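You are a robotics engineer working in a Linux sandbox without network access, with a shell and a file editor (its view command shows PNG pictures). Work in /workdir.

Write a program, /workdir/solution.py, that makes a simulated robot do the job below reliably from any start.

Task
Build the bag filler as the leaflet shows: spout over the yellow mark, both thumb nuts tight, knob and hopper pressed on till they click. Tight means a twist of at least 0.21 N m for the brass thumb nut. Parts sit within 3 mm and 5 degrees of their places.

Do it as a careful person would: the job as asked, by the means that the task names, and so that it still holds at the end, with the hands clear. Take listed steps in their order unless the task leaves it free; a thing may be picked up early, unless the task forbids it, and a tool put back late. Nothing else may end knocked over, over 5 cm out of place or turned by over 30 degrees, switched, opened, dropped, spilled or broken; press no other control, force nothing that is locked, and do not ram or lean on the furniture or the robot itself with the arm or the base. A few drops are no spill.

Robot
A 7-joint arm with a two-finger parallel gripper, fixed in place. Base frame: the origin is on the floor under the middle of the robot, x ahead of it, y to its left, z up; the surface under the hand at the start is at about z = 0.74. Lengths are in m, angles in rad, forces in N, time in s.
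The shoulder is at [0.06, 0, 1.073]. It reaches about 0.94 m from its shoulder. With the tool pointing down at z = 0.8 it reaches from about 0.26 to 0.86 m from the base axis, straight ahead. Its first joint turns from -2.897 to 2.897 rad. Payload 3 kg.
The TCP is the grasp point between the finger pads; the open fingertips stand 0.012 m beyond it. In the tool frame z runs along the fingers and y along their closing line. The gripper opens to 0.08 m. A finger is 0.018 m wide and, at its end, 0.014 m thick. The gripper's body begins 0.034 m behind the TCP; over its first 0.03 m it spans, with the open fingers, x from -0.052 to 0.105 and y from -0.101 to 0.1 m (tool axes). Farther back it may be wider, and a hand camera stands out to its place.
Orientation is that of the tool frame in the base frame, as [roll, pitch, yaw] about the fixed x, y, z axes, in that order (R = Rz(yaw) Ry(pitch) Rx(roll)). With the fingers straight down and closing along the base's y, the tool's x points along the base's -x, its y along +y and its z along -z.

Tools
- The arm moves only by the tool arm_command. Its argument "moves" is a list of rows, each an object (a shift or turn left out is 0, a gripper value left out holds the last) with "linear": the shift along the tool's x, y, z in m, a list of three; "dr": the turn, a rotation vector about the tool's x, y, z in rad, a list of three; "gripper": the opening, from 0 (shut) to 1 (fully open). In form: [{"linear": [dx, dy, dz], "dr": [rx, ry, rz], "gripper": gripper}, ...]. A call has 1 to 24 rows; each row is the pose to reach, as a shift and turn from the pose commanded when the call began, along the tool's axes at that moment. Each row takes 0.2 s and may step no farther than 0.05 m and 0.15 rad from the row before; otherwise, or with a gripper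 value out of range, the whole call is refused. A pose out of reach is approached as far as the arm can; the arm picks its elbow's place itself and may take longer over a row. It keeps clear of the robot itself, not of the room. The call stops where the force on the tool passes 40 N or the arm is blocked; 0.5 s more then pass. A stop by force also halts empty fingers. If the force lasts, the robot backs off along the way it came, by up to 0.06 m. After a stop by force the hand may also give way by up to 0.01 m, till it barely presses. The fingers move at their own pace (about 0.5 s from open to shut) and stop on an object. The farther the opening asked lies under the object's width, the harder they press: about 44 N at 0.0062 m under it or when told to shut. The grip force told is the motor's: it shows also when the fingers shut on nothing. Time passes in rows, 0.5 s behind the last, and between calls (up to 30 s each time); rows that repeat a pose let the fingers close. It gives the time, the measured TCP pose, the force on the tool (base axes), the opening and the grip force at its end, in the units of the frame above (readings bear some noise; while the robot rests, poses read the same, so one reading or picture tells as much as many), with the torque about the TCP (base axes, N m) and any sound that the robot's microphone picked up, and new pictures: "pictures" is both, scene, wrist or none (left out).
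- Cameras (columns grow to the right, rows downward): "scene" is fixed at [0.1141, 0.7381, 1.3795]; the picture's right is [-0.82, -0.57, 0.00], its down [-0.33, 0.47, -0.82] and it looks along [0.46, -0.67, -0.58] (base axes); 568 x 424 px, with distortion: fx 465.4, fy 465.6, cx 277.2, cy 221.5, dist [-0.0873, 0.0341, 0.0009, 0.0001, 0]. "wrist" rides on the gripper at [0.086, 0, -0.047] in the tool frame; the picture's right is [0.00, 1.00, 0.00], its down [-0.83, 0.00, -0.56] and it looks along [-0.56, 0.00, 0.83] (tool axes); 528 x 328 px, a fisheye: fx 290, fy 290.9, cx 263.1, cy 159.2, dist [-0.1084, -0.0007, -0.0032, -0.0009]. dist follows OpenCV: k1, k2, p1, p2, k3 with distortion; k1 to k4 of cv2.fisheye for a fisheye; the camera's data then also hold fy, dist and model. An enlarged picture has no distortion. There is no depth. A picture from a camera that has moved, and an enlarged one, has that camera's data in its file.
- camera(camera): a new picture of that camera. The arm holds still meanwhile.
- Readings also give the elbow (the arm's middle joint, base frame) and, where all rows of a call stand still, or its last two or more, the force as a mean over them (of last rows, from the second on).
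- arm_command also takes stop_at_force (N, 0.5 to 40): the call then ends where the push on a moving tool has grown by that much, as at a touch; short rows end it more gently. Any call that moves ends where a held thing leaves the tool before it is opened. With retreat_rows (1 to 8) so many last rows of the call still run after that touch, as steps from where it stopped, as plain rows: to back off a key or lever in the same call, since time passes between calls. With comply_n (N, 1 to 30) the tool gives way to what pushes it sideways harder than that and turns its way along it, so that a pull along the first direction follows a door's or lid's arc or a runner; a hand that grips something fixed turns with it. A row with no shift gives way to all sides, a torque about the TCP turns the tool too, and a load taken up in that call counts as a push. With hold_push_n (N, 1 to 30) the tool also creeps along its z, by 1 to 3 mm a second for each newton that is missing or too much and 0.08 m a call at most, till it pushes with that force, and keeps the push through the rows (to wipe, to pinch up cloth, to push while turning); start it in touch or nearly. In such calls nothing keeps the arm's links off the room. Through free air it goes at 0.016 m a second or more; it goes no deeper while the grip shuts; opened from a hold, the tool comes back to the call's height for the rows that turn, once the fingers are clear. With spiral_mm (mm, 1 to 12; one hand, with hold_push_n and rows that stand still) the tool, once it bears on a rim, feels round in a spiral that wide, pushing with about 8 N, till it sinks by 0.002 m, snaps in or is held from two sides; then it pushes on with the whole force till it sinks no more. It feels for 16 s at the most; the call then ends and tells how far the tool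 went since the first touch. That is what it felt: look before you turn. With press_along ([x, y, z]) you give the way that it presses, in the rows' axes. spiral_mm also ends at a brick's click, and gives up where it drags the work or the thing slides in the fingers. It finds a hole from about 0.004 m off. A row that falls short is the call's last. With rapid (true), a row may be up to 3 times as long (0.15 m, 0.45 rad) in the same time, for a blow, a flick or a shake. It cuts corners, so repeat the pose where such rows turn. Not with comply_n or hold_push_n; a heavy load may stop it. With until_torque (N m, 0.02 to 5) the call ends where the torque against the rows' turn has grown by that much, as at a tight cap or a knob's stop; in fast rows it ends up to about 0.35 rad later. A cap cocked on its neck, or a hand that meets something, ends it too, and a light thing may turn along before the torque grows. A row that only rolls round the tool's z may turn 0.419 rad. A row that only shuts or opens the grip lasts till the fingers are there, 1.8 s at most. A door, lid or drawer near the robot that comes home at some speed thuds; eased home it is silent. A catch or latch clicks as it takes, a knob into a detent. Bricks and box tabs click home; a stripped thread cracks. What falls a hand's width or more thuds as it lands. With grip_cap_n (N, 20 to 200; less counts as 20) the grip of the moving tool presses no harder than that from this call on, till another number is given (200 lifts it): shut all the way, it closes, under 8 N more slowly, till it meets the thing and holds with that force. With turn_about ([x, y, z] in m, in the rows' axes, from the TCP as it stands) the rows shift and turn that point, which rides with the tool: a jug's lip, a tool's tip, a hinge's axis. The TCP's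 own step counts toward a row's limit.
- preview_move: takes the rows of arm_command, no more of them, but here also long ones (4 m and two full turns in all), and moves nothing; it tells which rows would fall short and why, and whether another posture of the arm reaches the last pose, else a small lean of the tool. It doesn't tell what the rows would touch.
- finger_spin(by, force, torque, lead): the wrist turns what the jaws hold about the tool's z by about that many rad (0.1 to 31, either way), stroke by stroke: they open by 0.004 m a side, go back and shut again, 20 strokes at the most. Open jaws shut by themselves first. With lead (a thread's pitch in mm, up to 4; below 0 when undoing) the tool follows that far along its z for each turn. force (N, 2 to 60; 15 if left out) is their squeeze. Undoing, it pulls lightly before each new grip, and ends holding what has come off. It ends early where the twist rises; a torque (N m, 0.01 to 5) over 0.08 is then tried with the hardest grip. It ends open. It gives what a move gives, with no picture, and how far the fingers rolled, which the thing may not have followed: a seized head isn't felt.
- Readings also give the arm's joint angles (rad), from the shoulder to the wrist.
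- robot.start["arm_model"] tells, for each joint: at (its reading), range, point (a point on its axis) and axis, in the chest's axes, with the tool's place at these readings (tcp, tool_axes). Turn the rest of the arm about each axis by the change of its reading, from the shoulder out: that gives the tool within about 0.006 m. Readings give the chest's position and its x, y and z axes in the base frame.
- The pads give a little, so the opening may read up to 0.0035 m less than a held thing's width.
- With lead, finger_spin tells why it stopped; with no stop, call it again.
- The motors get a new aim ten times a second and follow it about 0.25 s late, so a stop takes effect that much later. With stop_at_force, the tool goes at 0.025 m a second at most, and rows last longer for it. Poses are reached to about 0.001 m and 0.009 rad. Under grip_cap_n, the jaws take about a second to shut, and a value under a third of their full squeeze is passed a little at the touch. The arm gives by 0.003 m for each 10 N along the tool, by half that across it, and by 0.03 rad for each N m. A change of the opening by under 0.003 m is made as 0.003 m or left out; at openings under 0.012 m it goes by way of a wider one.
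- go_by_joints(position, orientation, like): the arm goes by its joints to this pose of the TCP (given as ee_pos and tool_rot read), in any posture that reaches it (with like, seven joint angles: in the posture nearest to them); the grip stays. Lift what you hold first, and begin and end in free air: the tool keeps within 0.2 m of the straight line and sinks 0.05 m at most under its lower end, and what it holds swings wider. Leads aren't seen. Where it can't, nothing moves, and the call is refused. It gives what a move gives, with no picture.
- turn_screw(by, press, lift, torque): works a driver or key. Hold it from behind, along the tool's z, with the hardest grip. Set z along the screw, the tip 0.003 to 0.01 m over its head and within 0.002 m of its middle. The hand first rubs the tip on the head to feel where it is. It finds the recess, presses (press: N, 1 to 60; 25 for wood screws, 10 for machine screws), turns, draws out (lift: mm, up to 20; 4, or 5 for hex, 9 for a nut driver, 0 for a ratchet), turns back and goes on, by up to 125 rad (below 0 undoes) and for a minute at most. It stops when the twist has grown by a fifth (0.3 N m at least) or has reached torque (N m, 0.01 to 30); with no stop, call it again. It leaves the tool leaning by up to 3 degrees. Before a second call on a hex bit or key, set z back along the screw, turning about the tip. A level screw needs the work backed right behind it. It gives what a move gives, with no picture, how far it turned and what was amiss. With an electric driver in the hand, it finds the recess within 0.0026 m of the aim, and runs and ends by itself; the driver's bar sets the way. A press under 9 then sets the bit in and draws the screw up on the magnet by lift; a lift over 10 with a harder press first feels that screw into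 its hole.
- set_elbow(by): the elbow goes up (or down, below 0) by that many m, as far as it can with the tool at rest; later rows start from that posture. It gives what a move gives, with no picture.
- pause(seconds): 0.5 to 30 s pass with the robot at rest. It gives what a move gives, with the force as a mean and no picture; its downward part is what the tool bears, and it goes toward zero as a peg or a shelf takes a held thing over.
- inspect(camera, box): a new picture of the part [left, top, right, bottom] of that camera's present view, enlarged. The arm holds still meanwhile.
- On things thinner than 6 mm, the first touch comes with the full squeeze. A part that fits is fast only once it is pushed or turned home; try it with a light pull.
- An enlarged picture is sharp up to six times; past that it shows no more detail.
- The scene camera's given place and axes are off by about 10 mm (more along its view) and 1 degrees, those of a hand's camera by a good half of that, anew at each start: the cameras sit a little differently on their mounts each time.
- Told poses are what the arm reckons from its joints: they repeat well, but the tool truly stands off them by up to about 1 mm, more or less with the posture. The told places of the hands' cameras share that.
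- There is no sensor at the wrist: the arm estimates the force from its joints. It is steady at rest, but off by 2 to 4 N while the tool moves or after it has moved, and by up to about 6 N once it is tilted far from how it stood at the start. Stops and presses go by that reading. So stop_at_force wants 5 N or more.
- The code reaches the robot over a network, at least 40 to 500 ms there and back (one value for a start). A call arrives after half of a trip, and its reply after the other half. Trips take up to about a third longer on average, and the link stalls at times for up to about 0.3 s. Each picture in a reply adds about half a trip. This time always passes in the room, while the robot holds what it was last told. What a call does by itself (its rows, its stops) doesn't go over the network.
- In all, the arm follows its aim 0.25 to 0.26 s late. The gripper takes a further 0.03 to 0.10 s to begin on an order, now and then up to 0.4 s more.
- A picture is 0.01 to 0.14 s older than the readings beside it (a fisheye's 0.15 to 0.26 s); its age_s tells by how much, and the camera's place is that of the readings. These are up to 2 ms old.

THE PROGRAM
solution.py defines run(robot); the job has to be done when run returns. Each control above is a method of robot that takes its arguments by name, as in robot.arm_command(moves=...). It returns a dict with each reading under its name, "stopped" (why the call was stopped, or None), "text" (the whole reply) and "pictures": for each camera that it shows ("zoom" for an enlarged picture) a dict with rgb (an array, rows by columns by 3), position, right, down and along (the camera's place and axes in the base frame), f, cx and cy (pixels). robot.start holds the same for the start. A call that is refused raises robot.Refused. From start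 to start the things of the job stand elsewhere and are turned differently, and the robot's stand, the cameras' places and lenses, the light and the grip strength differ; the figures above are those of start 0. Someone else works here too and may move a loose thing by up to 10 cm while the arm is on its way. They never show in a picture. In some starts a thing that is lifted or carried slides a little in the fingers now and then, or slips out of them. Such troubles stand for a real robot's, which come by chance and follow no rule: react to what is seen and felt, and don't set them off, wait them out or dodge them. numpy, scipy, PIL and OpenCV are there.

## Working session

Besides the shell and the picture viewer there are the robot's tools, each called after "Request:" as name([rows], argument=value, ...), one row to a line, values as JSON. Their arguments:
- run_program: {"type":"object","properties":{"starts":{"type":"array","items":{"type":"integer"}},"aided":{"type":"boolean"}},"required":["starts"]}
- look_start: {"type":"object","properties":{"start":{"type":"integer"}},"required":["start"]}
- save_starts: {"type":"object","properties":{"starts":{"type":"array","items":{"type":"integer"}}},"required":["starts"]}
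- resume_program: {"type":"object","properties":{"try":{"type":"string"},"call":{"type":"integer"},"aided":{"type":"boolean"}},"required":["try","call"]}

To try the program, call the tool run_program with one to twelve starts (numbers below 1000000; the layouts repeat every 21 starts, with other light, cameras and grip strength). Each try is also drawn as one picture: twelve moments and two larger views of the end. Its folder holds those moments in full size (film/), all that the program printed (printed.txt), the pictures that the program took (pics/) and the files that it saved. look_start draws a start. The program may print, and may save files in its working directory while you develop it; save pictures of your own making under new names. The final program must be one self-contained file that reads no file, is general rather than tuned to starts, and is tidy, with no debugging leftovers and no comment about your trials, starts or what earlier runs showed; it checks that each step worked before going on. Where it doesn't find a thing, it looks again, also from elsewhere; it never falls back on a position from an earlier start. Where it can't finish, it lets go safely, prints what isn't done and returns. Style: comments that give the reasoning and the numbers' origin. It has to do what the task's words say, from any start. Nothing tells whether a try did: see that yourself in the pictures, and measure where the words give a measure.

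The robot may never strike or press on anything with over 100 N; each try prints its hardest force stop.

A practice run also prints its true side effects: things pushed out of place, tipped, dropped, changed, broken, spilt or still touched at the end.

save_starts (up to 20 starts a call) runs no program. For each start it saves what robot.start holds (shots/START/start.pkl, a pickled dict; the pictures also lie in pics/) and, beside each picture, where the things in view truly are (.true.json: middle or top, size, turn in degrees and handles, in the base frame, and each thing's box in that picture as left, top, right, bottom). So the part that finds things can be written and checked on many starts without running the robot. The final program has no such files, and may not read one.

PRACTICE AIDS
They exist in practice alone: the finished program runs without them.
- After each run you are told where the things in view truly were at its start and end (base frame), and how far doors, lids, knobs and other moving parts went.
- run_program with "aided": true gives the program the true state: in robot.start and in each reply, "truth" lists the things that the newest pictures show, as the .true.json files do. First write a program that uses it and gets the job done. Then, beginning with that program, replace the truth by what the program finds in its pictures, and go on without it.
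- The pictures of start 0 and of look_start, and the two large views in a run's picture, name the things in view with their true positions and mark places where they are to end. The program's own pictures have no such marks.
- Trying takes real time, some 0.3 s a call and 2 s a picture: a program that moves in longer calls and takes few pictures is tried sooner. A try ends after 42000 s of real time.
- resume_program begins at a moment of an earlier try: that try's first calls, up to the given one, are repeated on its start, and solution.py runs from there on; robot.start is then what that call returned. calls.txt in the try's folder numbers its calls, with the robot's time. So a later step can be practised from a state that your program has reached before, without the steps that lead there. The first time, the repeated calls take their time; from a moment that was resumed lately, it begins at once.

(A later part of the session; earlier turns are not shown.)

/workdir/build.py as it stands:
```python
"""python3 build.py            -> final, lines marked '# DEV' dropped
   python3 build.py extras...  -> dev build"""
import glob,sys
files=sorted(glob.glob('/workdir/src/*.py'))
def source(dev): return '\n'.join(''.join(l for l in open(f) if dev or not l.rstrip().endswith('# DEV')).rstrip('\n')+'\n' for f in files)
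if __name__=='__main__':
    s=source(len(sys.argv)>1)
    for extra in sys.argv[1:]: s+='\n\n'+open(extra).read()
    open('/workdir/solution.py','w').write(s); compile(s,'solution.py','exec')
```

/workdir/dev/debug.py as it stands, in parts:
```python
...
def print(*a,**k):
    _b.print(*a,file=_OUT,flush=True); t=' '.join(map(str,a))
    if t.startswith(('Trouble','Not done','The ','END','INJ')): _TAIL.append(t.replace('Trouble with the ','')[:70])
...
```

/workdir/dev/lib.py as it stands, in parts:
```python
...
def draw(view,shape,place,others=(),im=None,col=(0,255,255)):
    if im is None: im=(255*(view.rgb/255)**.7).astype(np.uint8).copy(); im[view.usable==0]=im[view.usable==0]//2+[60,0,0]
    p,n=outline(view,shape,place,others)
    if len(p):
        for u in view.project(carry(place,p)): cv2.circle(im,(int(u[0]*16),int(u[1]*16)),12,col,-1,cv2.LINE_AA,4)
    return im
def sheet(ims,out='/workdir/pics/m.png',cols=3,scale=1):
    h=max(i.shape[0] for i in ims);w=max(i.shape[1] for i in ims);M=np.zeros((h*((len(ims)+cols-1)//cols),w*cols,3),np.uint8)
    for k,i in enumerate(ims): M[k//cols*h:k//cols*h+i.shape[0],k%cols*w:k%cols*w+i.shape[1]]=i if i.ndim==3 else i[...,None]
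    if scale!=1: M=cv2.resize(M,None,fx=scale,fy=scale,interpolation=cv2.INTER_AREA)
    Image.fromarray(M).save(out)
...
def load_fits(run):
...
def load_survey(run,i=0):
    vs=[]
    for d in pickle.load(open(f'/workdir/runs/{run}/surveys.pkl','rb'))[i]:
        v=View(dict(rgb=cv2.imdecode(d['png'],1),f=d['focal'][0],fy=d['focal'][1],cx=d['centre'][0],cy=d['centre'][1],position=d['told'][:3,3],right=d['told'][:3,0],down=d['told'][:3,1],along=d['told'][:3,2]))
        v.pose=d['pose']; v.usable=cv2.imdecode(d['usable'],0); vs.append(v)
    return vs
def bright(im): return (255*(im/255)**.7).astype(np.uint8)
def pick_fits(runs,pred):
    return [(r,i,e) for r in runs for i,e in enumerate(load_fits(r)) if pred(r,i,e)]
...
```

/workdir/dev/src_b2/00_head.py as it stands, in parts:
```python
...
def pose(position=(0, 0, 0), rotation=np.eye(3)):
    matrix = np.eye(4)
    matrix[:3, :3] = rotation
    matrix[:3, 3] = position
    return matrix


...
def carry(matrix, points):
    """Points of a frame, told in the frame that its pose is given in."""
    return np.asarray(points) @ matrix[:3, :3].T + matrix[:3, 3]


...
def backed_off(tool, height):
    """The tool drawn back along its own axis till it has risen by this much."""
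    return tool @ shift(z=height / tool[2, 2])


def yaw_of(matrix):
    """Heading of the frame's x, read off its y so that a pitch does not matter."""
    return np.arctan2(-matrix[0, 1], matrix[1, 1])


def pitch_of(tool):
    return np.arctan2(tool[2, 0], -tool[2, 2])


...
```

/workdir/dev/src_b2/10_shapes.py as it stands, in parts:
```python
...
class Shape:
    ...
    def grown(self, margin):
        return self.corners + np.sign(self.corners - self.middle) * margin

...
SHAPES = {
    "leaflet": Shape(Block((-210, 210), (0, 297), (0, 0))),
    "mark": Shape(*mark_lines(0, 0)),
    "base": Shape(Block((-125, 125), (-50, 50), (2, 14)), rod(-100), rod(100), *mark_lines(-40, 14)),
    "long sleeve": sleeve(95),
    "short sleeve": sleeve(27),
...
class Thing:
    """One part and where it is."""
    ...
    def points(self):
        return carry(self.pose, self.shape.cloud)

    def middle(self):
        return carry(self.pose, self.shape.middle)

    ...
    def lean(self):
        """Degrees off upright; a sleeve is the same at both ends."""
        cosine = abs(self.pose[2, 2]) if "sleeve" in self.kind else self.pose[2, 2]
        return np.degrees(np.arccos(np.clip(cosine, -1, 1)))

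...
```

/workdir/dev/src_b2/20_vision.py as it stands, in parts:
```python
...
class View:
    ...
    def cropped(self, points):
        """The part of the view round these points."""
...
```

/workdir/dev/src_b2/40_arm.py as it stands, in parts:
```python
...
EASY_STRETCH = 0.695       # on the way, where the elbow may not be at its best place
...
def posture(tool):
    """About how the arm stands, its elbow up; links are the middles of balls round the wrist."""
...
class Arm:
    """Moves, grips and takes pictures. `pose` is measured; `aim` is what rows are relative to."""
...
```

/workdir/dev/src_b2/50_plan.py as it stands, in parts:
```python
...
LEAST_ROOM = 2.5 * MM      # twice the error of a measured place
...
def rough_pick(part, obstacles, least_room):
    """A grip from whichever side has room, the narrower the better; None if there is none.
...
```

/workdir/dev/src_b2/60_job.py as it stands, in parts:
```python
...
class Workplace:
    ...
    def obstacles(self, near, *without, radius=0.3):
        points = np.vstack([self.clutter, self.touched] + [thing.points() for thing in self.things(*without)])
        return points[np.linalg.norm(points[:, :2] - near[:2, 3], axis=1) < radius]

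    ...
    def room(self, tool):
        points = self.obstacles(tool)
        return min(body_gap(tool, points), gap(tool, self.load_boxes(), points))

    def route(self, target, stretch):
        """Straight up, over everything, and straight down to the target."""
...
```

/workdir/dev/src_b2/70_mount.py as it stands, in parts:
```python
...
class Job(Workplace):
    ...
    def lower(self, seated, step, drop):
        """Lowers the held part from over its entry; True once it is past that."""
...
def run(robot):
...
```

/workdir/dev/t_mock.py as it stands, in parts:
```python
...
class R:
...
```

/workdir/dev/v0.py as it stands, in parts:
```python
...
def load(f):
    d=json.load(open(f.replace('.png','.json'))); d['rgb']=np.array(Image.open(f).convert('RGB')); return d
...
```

```bash
cd /workdir && sed -n 70,84p runs/017_start29/calls.txt | cut -c1-250; for s in 34 52 56 58 32; do echo "== $s"; grep -B7 -A3 "^Trouble" runs/017_start$s/log.txt | head -42 | cut -c1-210 | grep -v "^SURVEY\|^--"; done | head -120
```

```text
70 142.0 s arm_command
71 143.0 s arm_command
72 143.9 s arm_command
73 144.9 s arm_command
74 147.2 s arm_command
75 152.0 s arm_command
76 153.6 s arm_command
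77 154.7 s arm_command
78 155.8 s arm_command
79 157.4 s arm_command
80 159.2 s arm_command
81 160.6 s arm_command
82 165.4 s arm_command
83 165.4 s inspect
84 167.7 s arm_command
== 34
LONG SLEEVE call 53 sim 85 cpu 53 real 406
   plan 3.08 [-0.0 -0.0] 36 626 [0.0 0.0 93.0] 0 #-1
   hover [1.5 0.7 -0.1] 0.846 0.748 0 #0
   grip 18.7 39.5 [-0.6 1.6 0.6] [-0.2 -0.2 -0.3 5.6 5.0 0.2] #1
   first [-0.1 0.6 0.1 -0.0 -0.0 -0.0] 0.679 0.604 #4
     > 65 arm_command heard: thud | stopped in row 11: the held thing left the tool; the commanded pose is now the measured one
Trouble with the long sleeve: the long sleeve slipped out of the fingers.
LONG SLEEVE call 112 sim 204 cpu 116 real 754
   plan 4.5 [-30.0 -30.0] 32.8 428 [-0.0 0.0 93.0] 0 #4
   look base [-0.1 0.0 -0.9 -0.0 -0.0 -5.0] 0.795 #10
   host [-0.1 -0.4 -0.0 -0.0 -0.0 -5.7] #11
   slide [0.2 0.0 -0.0 -0.0 1.9 0.0] 0.965 0.404 #14
   down [-0.4 0.6 33.6] [-1.4 0.7 1.1] #14
   look long sleeve [0.1 1.6 0.2 -0.0 0.0 0.0] 0.698 #15
   check [0.1 1.7 0.0 -0.0 0.0 0.0] #16
LONG SLEEVE call 139 sim 277 cpu 126 real 947
Trouble with the long sleeve: there is no way to grip the long sleeve.
     > 186 go_by_joints 
LONG SLEEVE call 188 sim 355 cpu 183 real 1182
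== 52
   slide [-0.2 0.0 -0.4 -0.0 0.5 0.0] 0.628 0.437 #21
   down [-0.5 -0.6 35.6] [-0.4 0.6 -0.5] #21
   look long sleeve [-0.3 0.3 -0.5 0.0 -0.0 -0.0] 0.706 #22
   check [0.4 -0.0 -0.0 0.0 -0.0 0.0] #23
BED call 104 sim 214 cpu 80 real 845
   plan 0.349 [0.0 -0.0] 0 588 [-20.0 0.0 13.5] 0 #23
   hover [37.4 -2.8 -7.0] 0.37 0.74 0 #24
Trouble with the bed: the bed is not where it was seen.
BED call 144 sim 278 cpu 124 real 1039
   plan 0.979 [10.0 10.0] 0 680 [20.0 -0.0 14.9] 0 #24
   slide [-0.2 -0.2 -0.1 -0.0 0.1 0.0] 0.985 0.319 #61
   down [0.1 0.5 -1.0] [-1.2 4.1 4.1] #61
   look short sleeve [-0.6 0.4 -1.3 -0.0 -0.0 0.0] 0.716 #62
   check [0.4 0.1 -0.0 -0.0 -0.0 0.0] #63
SHORT SLEEVE call 222 sim 448 cpu 152 real 1531
   rough -25 33.2 4.12 #63
     > 225 arm_command stops so far: 1, the hardest at 40 N | stopped in row 16: the force on the tool passed its limit at 40 N (the readings are from after the stop); the commanded pose is now the measured one
Trouble with the short sleeve: the arm was stopped on its way.
     > 231 go_by_joints stops so far: 1, the hardest at 40 N
     > 253 go_by_joints stops so far: 1, the hardest at 40 N
SHORT SLEEVE call 265 sim 532 cpu 204 real 1774
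   aside short sleeve [383.2 -407.3] [30.0 -0.0 15.0] 90 90 0 2.22 #63
   hover [2.7 1.2 7.6] 0.535 0.74 90 #64
Trouble with the short sleeve: the short sleeve is not where it was seen.
SHORT SLEEVE call 302 sim 627 cpu 253 real 2031
   aside top plate [341.0 437.6] [10.0 -0.0 10.0] 1.21e-06 0 0 0.948 #64
== 56
   down [-0.6 1.1 -0.8] [0.3 -0.5 3.4] #60
   look short sleeve [-1.0 -0.6 -1.2 -0.0 -0.0 -0.0] 0.601 #61
   check [-0.2 -1.1 -0.0 -0.0 -0.0 -0.0] #62
SHORT SLEEVE call 185 sim 383 cpu 87 real 1260
   plan 1.14 [-0.0 0.0] 0 711 [0.0 0.0 27.0] 0 #62
   hover [0.2 2.2 -1.1] 0.766 0.74 0 #63
   grip 0 35 [0.5 -0.7 -0.3] [-0.4 -0.3 -0.4 -3.6 -7.0 -4.8] #64
Trouble with the short sleeve: what the fingers felt was not the short sleeve.
     > 218 go_by_joints 
SHORT SLEEVE call 235 sim 475 cpu 122 real 1497
== 58
   check [0.3 -0.1 -0.0 -0.0 0.0 -0.0] #144
   press [-1.0 0.2 -0.9] [-1.1 -1.6 12.2] #144
     > 414 arm_command heard: snap
   press [-1.4 0.3 -1.9] [-3.4 -4.2 20.0] #144
HOPPER call 415 sim 807 cpu 136 real 3751
   plan 4.31e-06 [-0.0 0.0] 0 587 [0.0 43.5 73.0] 0 #144
   hover [-4.8 -11.5 -2.8] 0.176 0.74 0 #145
Trouble with the hopper: the hopper is not where it was seen.
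HOPPER call 455 sim 872 cpu 200 real 3969
   aside hopper [540.0 0.0] [32.2 -13.2 -30.0] 63 0 0 2.38 #145
== 32
   slide [-0.1 0.0 -0.2 -0.0 1.2 -0.0] 0.78 0.188 #21
   down [-0.1 0.2 36.1] [0.9 2.1 1.3] #21
   look long sleeve [0.3 0.9 -0.3 -0.0 0.0 0.0] 0.814 #22
   check [0.6 0.5 -0.0 0.0 0.0 0.0] #23
BED call 106 sim 210 cpu 66 real 780
   plan 0.387 [0.0 -0.0] 0 585 [-20.0 -0.0 13.5] 0 #23
   hover [-36.2 -34.6 5.4] 0.398 0.74 1.48e-06 #24
Trouble with the bed: the bed is not where it was seen.
BED call 148 sim 276 cpu 103 real 971
   plan 0.431 [0.0 -0.0] 0 508 [-20.0 -0.0 13.5] 0 #24
   check [-0.9 0.8 0.0 0.0 0.0 2.9] #87
TOP PLATE call 271 sim 519 cpu 142 real 1765
   plan 0.0447 [-0.0 0.0] 0 589 [-0.0 -0.0 13.5] 0 #87
   hover [-0.5 0.5 -0.0] 0.993 0.74 0 #88
   grip 51.8 36.6 [2.2 1.5 2.2] [-0.1 0.3 -0.0 -1.6 -0.0 2.5] #89
   first [-0.1 -0.5 0.0 0.0 0.0 -2.5] 1 0.801 #92
     > 283 arm_command heard: thud | stopped in row 21: the held thing left the tool; the commanded pose is now the measured one
Trouble with the top plate: the top plate slipped out of the fingers.
TOP PLATE call 328 sim 616 cpu 192 real 2059
Trouble with the top plate: no top plate is to be seen.
     > 349 go_by_joints 
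TOP PLATE call 372 sim 718 cpu 243 real 2314
Trouble with the top plate: no top plate is to be seen.
     > 395 go_by_joints 
TOP PLATE call 420 sim 824 cpu 288 real 2582
Trouble with the top plate: no top plate is to be seen.
     > 441 go_by_joints 
TOP PLATE call 468 sim 932 cpu 334 real 2862
Trouble with the top plate: no top plate is to be seen.
     > 489 go_by_joints 
TOP PLATE call 512 sim 1032 cpu 382 real 3129
Trouble with the top plate: no top plate is to be seen.
     > 533 go_by_joints 
TOP PLATE call 560 sim 1139 cpu 433 real 3427
```

```bash
cd /workdir && python3 - <<'E'
exec(open("/workdir/dev/lib.py").read())
L=load_fits('017_start29'); M=load_fits('017_start30')
ims=[]
for e in [L[5],L[7],L[15],L[20],M[41],M[46],M[47],M[48]]:
    v=e['views'][-1]; im=draw(v,SHAPES[e['kind']],e['found'],e['others']); k=380/max(im.shape); ims.append(cv2.resize(im,None,fx=k,fy=k,interpolation=cv2.INTER_AREA))
sheet(ims,cols=4)
E
```

```text
(no output)
```

View /workdir/pics/m.png

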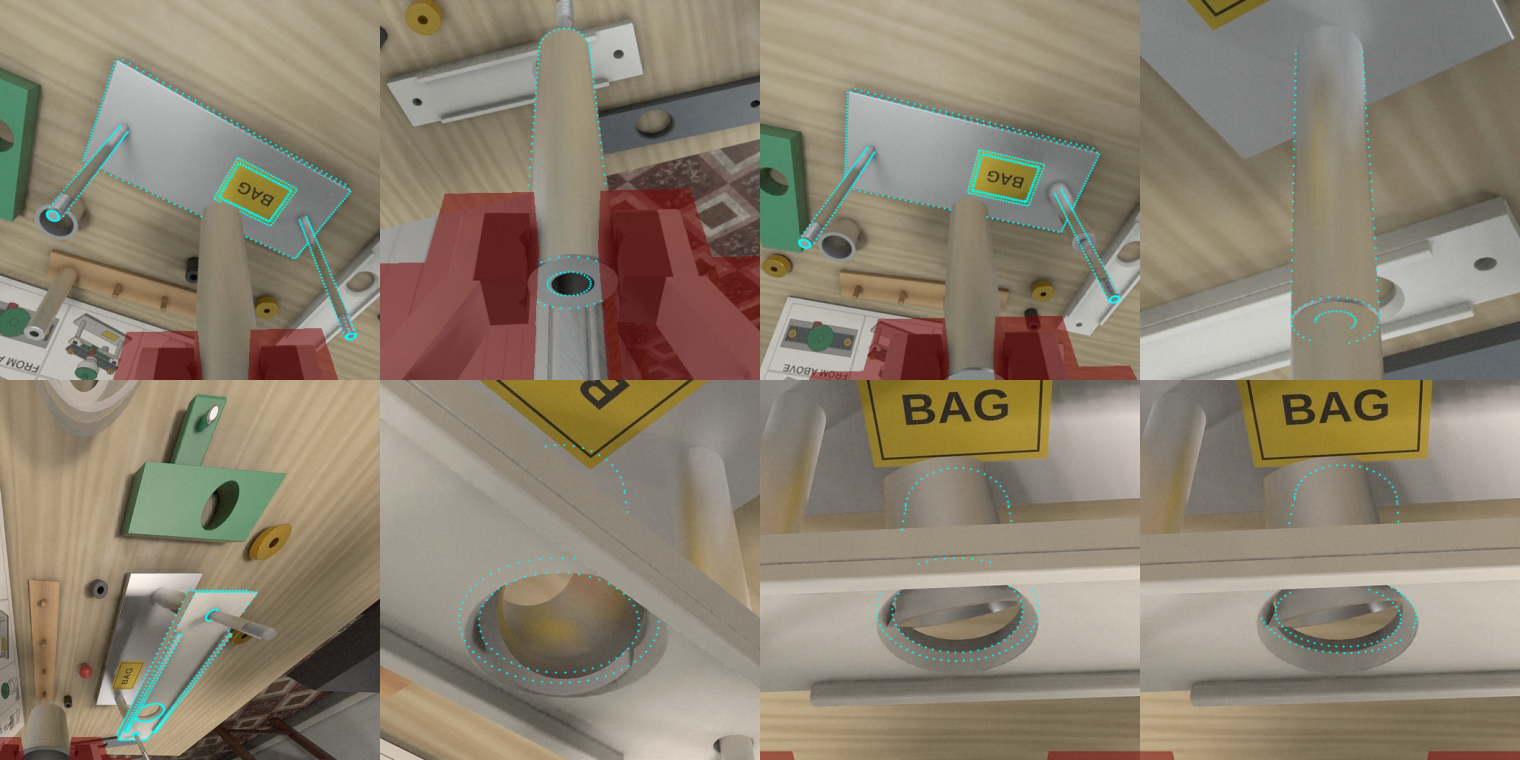

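```bash
cd /workdir && python3 - <<'E'
exec(open("/workdir/dev/lib.py").read())
M=load_fits('017_start30')
ims=[bright(M[46]['views'][-1].rgb),bright(M[47]['views'][-1].rgb),bright(M[44]['views'][-1].rgb)]
ok=pick_fits(['017_start36'],lambda r,i,e:e['kind']=='spout')
ims.append(bright(ok[-1][2]['views'][-1].rgb))
S=load_survey('017_start30',1); P=M[46]['guess']
vs=[v for v in S[-6:]]
for v in vs[:4]:
    c=v.cropped(carry(P,SHAPES['spout'].grown(.012))); k=380/max(c.size); ims.append(bright(cv2.resize(c.rgb,None,fx=k,fy=k,interpolation=cv2.INTER_CUBIC)))
sheet([cv2.resize(i,None,fx=380/max(i.shape),fy=380/max(i.shape),interpolation=cv2.INTER_AREA) for i in ims],cols=4)
E
grep -h -A9 "^SPOUT" runs/017_start*/log.txt | grep "down\|check\|host\|slide" | awk '{printf "%s ", $0; if ($1=="check") print ""}' | sed 's/  */ /g' | cut -c1-220
```

```text
 host [-0.0 0.5 -0.0 0.0 0.0 5.5] #42 slide [-0.6 0.6 0.2 0.0 -1.5 -0.0] 0.89 0.895 #45 down [0.0 -1.0 21.0] [-0.4 -0.5 0.2] #45 Not done: spout, short sleeve, short sleeve, slide, top plate, nut, nut, knob, hopper, lid.
```

View /workdir/pics/m.png

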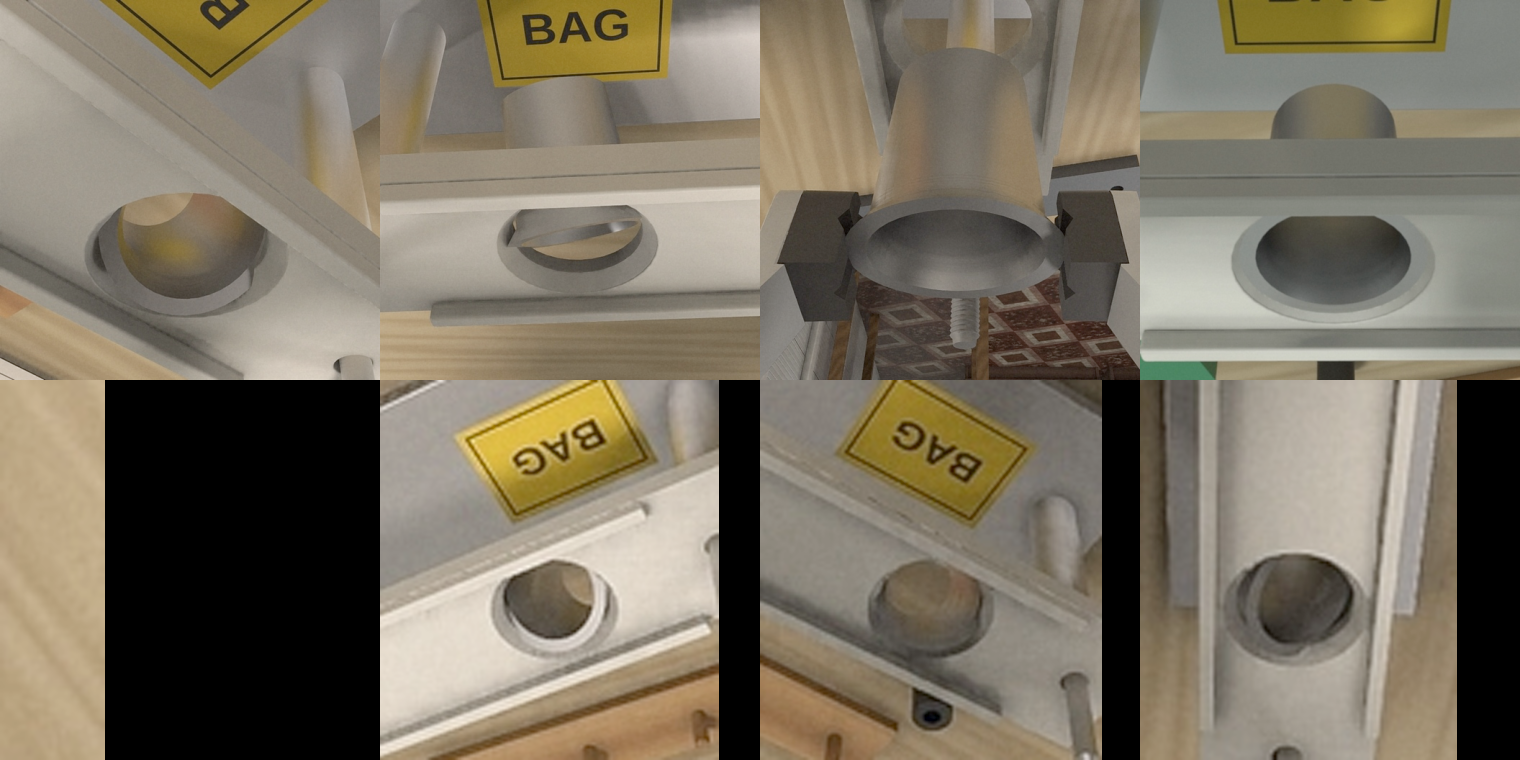

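```bash
cd /workdir && grep -h "   slide \[" runs/017_start*/log.txt | awk '$(NF-1)>1.5' | cut -c1-80 | head -24; echo; grep -h "   first \[" runs/017_start*/log.txt | awk '$(NF-1)>2.5' | cut -c1-80|head; grep -c spiral runs/017_start*/log.txt | tr '\n' ' '; grep -h "^SURVEY" runs/017_start52/log.txt | cut -c60-600; cat > dev/t_state.py <<'E'
src=open('/workdir/dev/t_mock.py').read().split("for s in map")[0]; exec(src)
def job_at(run,call):
    global JOB
    st=pickle.load(open(f'/workdir/runs/{run}/states.pkl','rb'))[call]; s=int(run.split('start')[1])
    r=R(pickle.load(open(f'/workdir/shots/{s%21}/start.pkl','rb'))); JOB=j=Job(r); j.loose=[Thing(*t) for t in st['loose']]; j.built=[Thing(*t) for t in st['built']]
    j.clutter,j.bare,j.surveys=st['clutter'],st['bare'],1; j.arm.aim=j.arm.pose=r.T=st['aim']; j.arm.mount_error=st['mount_error']; return j
Arm.picture=lambda s,b:None
E
python3 - <<'E'
exec(open('/workdir/dev/t_state.py').read())
j=job_at('017_start52',222); p=[t for t in j.loose if t.kind=='short sleeve'][0]; print(p.middle(),p.lean(),p.pose[:3,2])
pk=rough_pick(p,j.obstacles(p.pose,p),LEAST_ROOM); print(pk.tool[:3,3],np.degrees([yaw_of(pk.tool),pitch_of(pk.tool)]))
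j.arm.width=pk.opening
T=backed_off(pk.tool,p.points()[:,2].max()+.035-pk.tool[2,3]); path=j.route(T,EASY_STRETCH)
for k,t in enumerate(path): print(k+1,t[:3,3],round(j.room(t),3),round(posture(t).stretch,3),np.round(np.degrees([yaw_of(t),pitch_of(t)])))
E
```

```text
   slide [-1.4 -0.7 1.1 -0.0 -6.7 0.0] 1 2.05 #58
   slide [-1.2 -0.4 0.5 0.0 -6.5 -0.0] 1 1.51 #62
   slide [-0.2 -0.4 3.9 -0.0 -31.8 -0.0] 0.941 5.87 #159
   slide [-1.6 0.0 0.2 0.0 -9.1 -0.0] 0.985 1.88 #69
   slide [-1.1 0.6 0.7 -0.0 -6.3 0.0] 0.94 1.53 #105
   slide [-1.5 0.3 1.1 -0.0 9.7 0.0] 0.986 1.9 #72
   slide [-1.8 0.4 1.2 -0.0 6.4 0.0] 0.955 2.23 #58
   slide [-2.1 0.4 0.4 -0.0 -9.3 0.0] 0.95 2.4 #119
   slide [-1.6 -0.0 0.8 0.0 5.5 -0.0] 0.904 1.8 #57
   slide [2.4 -0.3 -1.1 0.0 49.8 -0.0] 0.756 3.94 #141
   slide [0.8 0.5 7.5 -0.0 -60.9 0.0] 0.809 11.3 #156
   slide [1.0 -0.4 1.1 0.0 -0.8 -0.0] 0.688 1.52 #153

   first [-2.2 -0.2 1.3 -0.0 7.8 -0.0] 0.879 2.58 #72
   first [-2.2 0.5 1.2 -0.0 9.3 0.0] 0.851 2.62 #52
   first [-0.6 -1.3 -0.0 0.0 -30.0 -0.0] 0.864 3.44 #150
runs/017_start29/log.txt:0 runs/017_start30/log.txt:0 runs/017_start32/log.txt:0 runs/017_start34/log.txt:1 runs/017_start36/log.txt:2 runs/017_start38/log.txt:0 runs/017_start40/log.txt:0 runs/017_start42/log.txt:0 runs/017_start52/log.txt:0 runs/017_start54/log.txt:0 runs/017_start56/log.txt:0 runs/017_start58/log.txt:1 .5 4.3] bed[587 430 748]r1.4 top[700 514 745]r1.7 sli[528 -28 756]r1.5 hop[789 -122 779]r1.7 lid[493 -185 756]r1.7 spo[655 23 760]r1.7 nut[700 276 748]r1.7 nut[667 131 748]r1.7 kno[680 -150 756]r1.7 lon[758 66 796]r1.7 lon[762 246 796]r1.4 sho[474 134 754]r1.6 sho[615 -646 750]L90r1.3 bas[575 203 828]r0.0
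2 -0.5 4.3] bed[667 372 748]r1.4 top[700 514 745]r1.5 sli[528 -28 756]r1.5 hop[789 -122 779]r1.7 lid[493 -185 756]r1.8 spo[655 23 760]r1.7 nut[700 276 748]r1.8 nut[667 131 748]r1.8 kno[681 -150 756]r1.7 sho[474 134 754]r1.6 sho[615 -647 750]L90r1.1 bas[575 203 828]r0.0 lon[576 303 801]r1.4 lon[575 103 801]r1.7
2 -0.5 4.3] top[700 513 745]r1.6 sli[528 -28 756]r1.6 hop[789 -122 779]r1.6 lid[492 -185 756]r1.7 nut[667 132 748]r1.8 nut[700 276 748]r1.7 kno[680 -150 756]r1.7 sho[616 -645 750]L90r1.3 bas[575 204 828]r0.0 lon[575 304 801]r1.4 lon[574 104 801]r1.7 bed[575 204 857]r1.4 spo[575 244 837]r1.7 sho[575 304 872]r1.6
2 -0.5 4.3] top[699 513 745]r1.6 sli[528 -28 756]r1.5 hop[789 -122 779]r1.7 lid[493 -185 756]r1.7 nut[667 131 748]r1.8 nut[700 276 748]r1.7 kno[680 -150 756]r1.8 sho[760 461 750]L90r1.1 bas[575 204 828]r0.0 lon[575 304 801]r1.4 lon[574 104 801]r1.7 bed[575 204 857]r1.4 spo[575 244 837]r1.7 sho[575 304 872]r1.6
[ 0.6152 -0.6467  0.75  ] 89.99999999999069 [1.     0.0012 0.    ]
[ 0.6152 -0.6467  0.7562] [-45. -25.]
1 [0.5674 0.2764 0.9725] 0.054 0.462 [ 80. -17.]
2 [0.5871 0.2568 0.9716] 0.056 0.469 [ 75. -17.]
3 [0.606  0.2361 0.9708] 0.061 0.475 [ 71. -18.]
4 [0.6242 0.2141 0.9699] 0.056 0.481 [ 67. -18.]
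5 [0.6414 0.1909 0.969 ] 0.054 0.487 [ 63. -18.]
6 [0.6577 0.1666 0.9682] 0.056 0.494 [ 59. -18.]
7 [0.673  0.1412 0.9673] 0.065 0.5 [ 54. -19.]
8 [0.6872 0.1148 0.9665] 0.079 0.507 [ 50. -19.]
9 [0.7002 0.0874 0.9656] 0.079 0.513 [ 46. -19.]
10 [0.7121 0.059  0.9647] 0.081 0.52 [ 42. -20.]
11 [0.7226 0.0297 0.9639] 0.089 0.526 [ 38. -20.]
12 [ 0.7318 -0.0004  0.963 ] 0.104 0.533 [ 33. -20.]
13 [ 0.7397 -0.0312  0.9622] 0.122 0.539 [ 29. -20.]
14 [ 0.746  -0.0628  0.9613] 0.129 0.546 [ 25. -21.]
15 [ 0.751  -0.0951  0.9604] 0.128 0.553 [ 21. -21.]
16 [ 0.7543 -0.1279  0.9596] 0.127 0.56 [ 17. -21.]
17 [ 0.7562 -0.1612  0.9587] 0.126 0.566 [ 13. -21.]
18 [ 0.7564 -0.1949  0.9579] 0.123 0.573 [  9. -22.]
19 [ 0.7549 -0.229   0.957 ] 0.121 0.58 [  4. -22.]
20 [ 0.7518 -0.2633  0.9561] 0.12 0.587 [  0. -22.]
21 [ 0.747  -0.2978  0.9553] 0.119 0.594 [ -4. -22.]
22 [ 0.7404 -0.3325  0.9544] 0.123 0.601 [ -8. -23.]
23 [ 0.7321 -0.3671  0.9536] 0.132 0.608 [-12. -23.]
24 [ 0.7221 -0.4016  0.9527] 0.135 0.616 [-16. -23.]
25 [ 0.7103 -0.436   0.9518] 0.124 0.623 [-20. -23.]
26 [ 0.6967 -0.4702  0.951 ] 0.121 0.63 [-24. -24.]
27 [ 0.6814 -0.504   0.9501] 0.121 0.638 [-28. -24.]
28 [ 0.6642 -0.5373  0.9493] 0.12 0.645 [-32. -24.]
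29 [ 0.6454 -0.5702  0.9484] 0.126 0.653 [-36. -24.]
30 [ 0.6247 -0.6024  0.9475] 0.126 0.66 [-40. -25.]
31 [ 0.6024 -0.6339  0.9467] 0.133 0.668 [-44. -25.]
32 [ 0.6024 -0.6339  0.9088] 0.101 0.667 [-45. -25.]
33 [ 0.6024 -0.6339  0.8708] 0.074 0.669 [-45. -25.]
34 [ 0.6024 -0.6339  0.8329] 0.038 0.673 [-45. -25.]
35 [ 0.6024 -0.6339  0.795 ] 0.014 0.679 [-45. -25.]
```

```bash
cd /workdir && python3 - <<'E'
exec(open("/workdir/dev/lib.py").read())
ims=[]
for run,idx in (('017_start58',[145]),('017_start56',[63,64]),('017_start52',[64])):
  L=load_fits(run)
  for i in idx:
    e=L[i]; v=e['views'][-1]; im=draw(v,SHAPES[e['kind']],e['found'],e['others']); k=380/max(im.shape); ims.append(cv2.resize(im,None,fx=k,fy=k,interpolation=cv2.INTER_AREA))
sheet(ims,cols=4)
E
grep -h "^SURVEY" runs/017_start58/log.txt | grep -o "hop\[[^ ]* [^ ]* [^ ]*";  grep -h "^SURVEY" runs/017_start56/log.txt | grep -o "sho\[[^ ]* [^ ]* [^ ]*"
```

```text
hop[586 469 779]r1.6
hop[662 410 775]L63r1.2
sho[659 519 754]r1.5
sho[176 756 764]r1.4
sho[630 565 754]r1.5
sho[326 628 872]r1.4
```

View /workdir/pics/m.png

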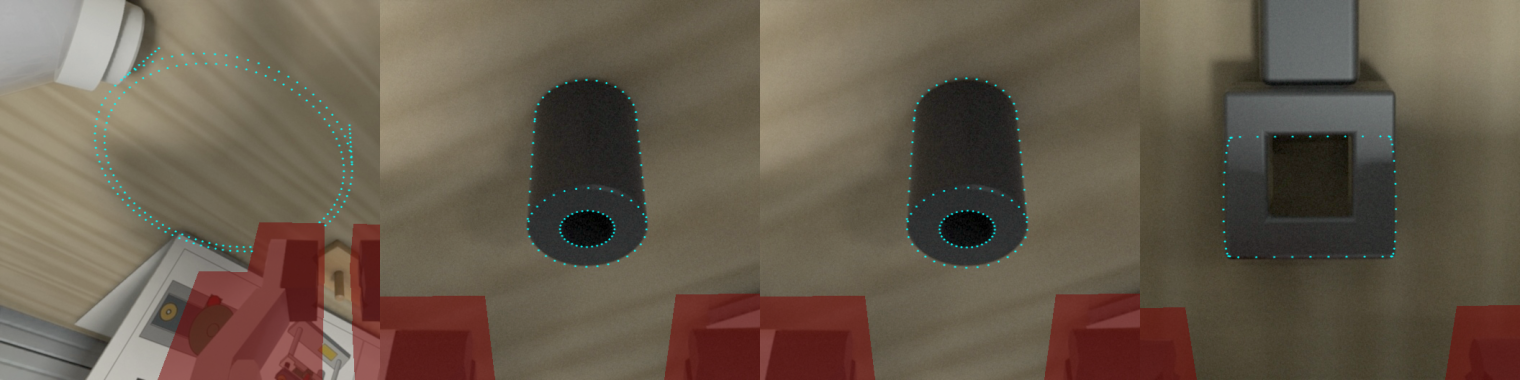

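```bash
cd /workdir && cat > dev/stats.py <<'E'
import re,sys,glob,collections,numpy as np
D=collections.defaultdict(list)
for f in sorted(sum((glob.glob(f'/workdir/runs/{r}_start*/log.txt') for r in sys.argv[1:]),[])):
    step=None; s=f.split('start')[1].split('/')[0]
    for l in open(f):
        m=re.match(r'([A-Z ]+) call',l)
        if m and m[1]!='SURVEY': step=m[1].lower()
        v=lambda k=0:[float(x) for x in re.findall(r'\[([^\]]*)\]',l)[k].split()]
        t=l.split(']')[-1].split()
        if l.startswith('   look '): D['look '+l[8:].split(' [')[0]+(' (host)' if l[8:].split(' [')[0]!=step else '')].append((float(t[0]),s))
        if l.startswith('   hover'): D['hover '+step].append((float(t[0]),s))
        if l.startswith('   first'): D['first '+step].append((float(t[0]),s))
        if l.startswith('   check'): D['check '+step].append((-round(np.linalg.norm(v()[:3]),1),s))
        if l.startswith('   plan'): drop=float(l.split(']')[1].split()[0])
        if l.startswith('   down'): D['down '+step].append((-round(v()[2]-drop,1),s)); D['side '+step].append((-round(np.hypot(*v()[:2]),1),s))
for k in sorted(D): print(f'{k:22s} n{len(D[k]):3d} med {np.median([a for a,_ in D[k]]):5.2f} ',' '.join(f'{a:.2f}@{s}' for a,s in sorted(D[k])[:3]))
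E
python3 dev/stats.py 017; grep -B3 -A2 "   spiral" runs/017_start*/log.txt | cut -c10-200 | grep "spiral\|down"
```

```text
check bed              n 11 med -0.90  -2.10@58 -1.30@30 -1.20@40
check hopper           n  8 med -0.50  -0.90@34 -0.60@58 -0.50@36
check knob             n  8 med -0.60  -2.10@56 -1.00@34 -1.00@36
check lid              n  8 med -0.40  -1.20@54 -0.90@58 -0.80@34
check long sleeve      n 23 med -0.60  -1.70@34 -1.60@29 -1.60@58
check nut              n 34 med -0.60  -1.40@40 -1.20@40 -1.20@40
check short sleeve     n 20 med -0.65  -2.10@58 -1.30@42 -1.10@56
check slide            n 10 med -0.85  -1.30@38 -1.20@32 -1.20@56
check spout            n 10 med -0.85  -2.30@38 -1.00@34 -1.00@58
check top plate        n  9 med -0.80  -1.80@34 -1.30@52 -0.90@54
down bed               n 11 med  0.10  0.00@32 -0.00@34 0.00@36
down hopper            n  8 med -0.10  -1.30@40 -0.30@54 -0.30@56
down knob              n  8 med  0.60  -0.20@56 -0.10@52 0.60@34
down lid               n  8 med  0.10  -0.50@56 -0.20@54 -0.00@42
down long sleeve       n 23 med  0.00  -59.00@29 -0.80@30 -0.80@34
down nut               n 17 med -0.20  -0.90@34 -0.70@56 -0.60@36
down short sleeve      n 20 med  0.10  -0.40@34 -0.20@34 -0.20@54
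down slide             n 10 med  0.00  -0.50@34 -0.10@42 -0.10@54
down spout             n 11 med  0.00  -0.20@34 -0.20@38 -0.20@58
down top plate         n  9 med -0.30  -0.70@36 -0.40@52 -0.30@34
first bed              n 11 med  0.89  0.76@36 0.77@30 0.80@42
first hopper           n 10 med  0.94  0.85@56 0.86@58 0.88@54
first knob             n  8 med  0.85  0.72@34 0.80@56 0.81@42
first lid              n  8 med  0.78  0.73@56 0.76@36 0.78@40
first long sleeve      n 25 med  0.86  0.60@42 0.60@52 0.62@29
first nut              n 19 med  0.92  0.78@52 0.84@54 0.84@42
first short sleeve     n 22 med  0.88  0.72@42 0.75@40 0.81@52
first slide            n 10 med  0.85  0.73@56 0.74@38 0.80@52
first spout            n 11 med  0.93  0.72@36 0.83@56 0.85@58
first top plate        n 10 med  1.00  0.91@38 0.97@58 0.98@52
hover bed              n 13 med  0.90  0.37@52 0.40@32 0.86@42
hover hopper           n 11 med  0.96  0.18@58 0.66@58 0.88@56
hover knob             n  8 med  0.82  0.76@56 0.77@42 0.80@58
hover lid              n  8 med  0.81  0.75@40 0.77@42 0.80@36
hover long sleeve      n 26 med  0.86  0.29@29 0.79@34 0.83@40
hover nut              n 19 med  0.88  0.66@34 0.77@38 0.78@58
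hover short sleeve     n 24 med  0.75  0.54@52 0.70@56 0.72@40
hover slide            n 10 med  0.88  0.77@40 0.79@56 0.79@52
hover spout            n 12 med  0.96  0.24@30 0.91@36 0.91@52
hover top plate        n 10 med  0.99  0.99@52 0.99@32 0.99@54
look base (host)       n 82 med  0.83  0.66@54 0.66@52 0.68@40
look bed               n 11 med  0.91  0.88@52 0.89@36 0.89@58
look bed (host)        n 21 med  0.87  0.76@58 0.81@34 0.83@56
look hopper            n  8 med  0.90  0.87@56 0.90@54 0.90@58
look hopper (host)     n  8 med  0.92  0.86@52 0.87@56 0.89@54
look knob              n  8 med  0.85  0.79@58 0.85@34 0.85@36
look lid               n  8 med  0.75  0.71@36 0.72@54 0.74@58
look long sleeve       n 23 med  0.79  0.62@29 0.70@34 0.71@52
look nut               n 34 med  0.78  0.68@34 0.70@34 0.70@36
look short sleeve      n 20 med  0.76  0.60@56 0.65@58 0.67@40
look slide             n 10 med  0.75  0.70@56 0.70@54 0.71@52
look slide (host)      n  8 med  0.65  0.55@34 0.60@54 0.61@36
look spout             n 12 med  0.80  0.29@30 0.31@30 0.60@34
look top plate         n  9 med  0.92  0.87@40 0.90@38 0.90@52
look top plate (host)  n  8 med  0.96  0.90@58 0.92@42 0.94@56
side bed               n 11 med -0.70  -1.30@42 -1.00@52 -1.00@54
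side hopper            n  8 med -0.55  -1.60@34 -1.00@42 -0.90@58
side knob              n  8 med -0.80  -2.10@36 -1.00@40 -1.00@54
side lid               n  8 med -0.40  -0.70@36 -0.70@54 -0.50@40
side long sleeve       n 23 med -0.70  -1.70@38 -1.20@40 -1.10@34
side nut               n 17 med -0.70  -1.80@58 -1.30@36 -1.10@54
side short sleeve      n 20 med -0.60  -2.10@58 -1.60@34 -1.30@56
side slide             n 10 med -0.55  -0.80@40 -0.70@52 -0.70@56
side spout             n 11 med -0.70  -1.40@56 -1.30@32 -1.20@58
side top plate         n  9 med -1.10  -2.60@58 -1.10@40 -1.10@42
start34/log.txt:   spiral [0.1 1.6 0.4] #65
start34/log.txt-   down [0.1 1.6 0.4] [0.5 2.4 0.9] #65
start36/log.txt:   spiral [-1.0 -0.2 -0.2] #72
start36/log.txt-   down [-1.0 -0.2 -0.2] [-0.5 -0.9 -0.9] #72
start36/log.txt:   spiral [-1.2 -0.6 0.2] #122
start36/log.txt-   down [-1.2 -0.6 0.2] [-0.7 -1.6 1.4] #122
start58/log.txt:   spiral [-0.9 1.9 -0.8] #72
start58/log.txt-   down [-0.9 1.9 -0.8] [1.0 -0.4 0.2] #72
```

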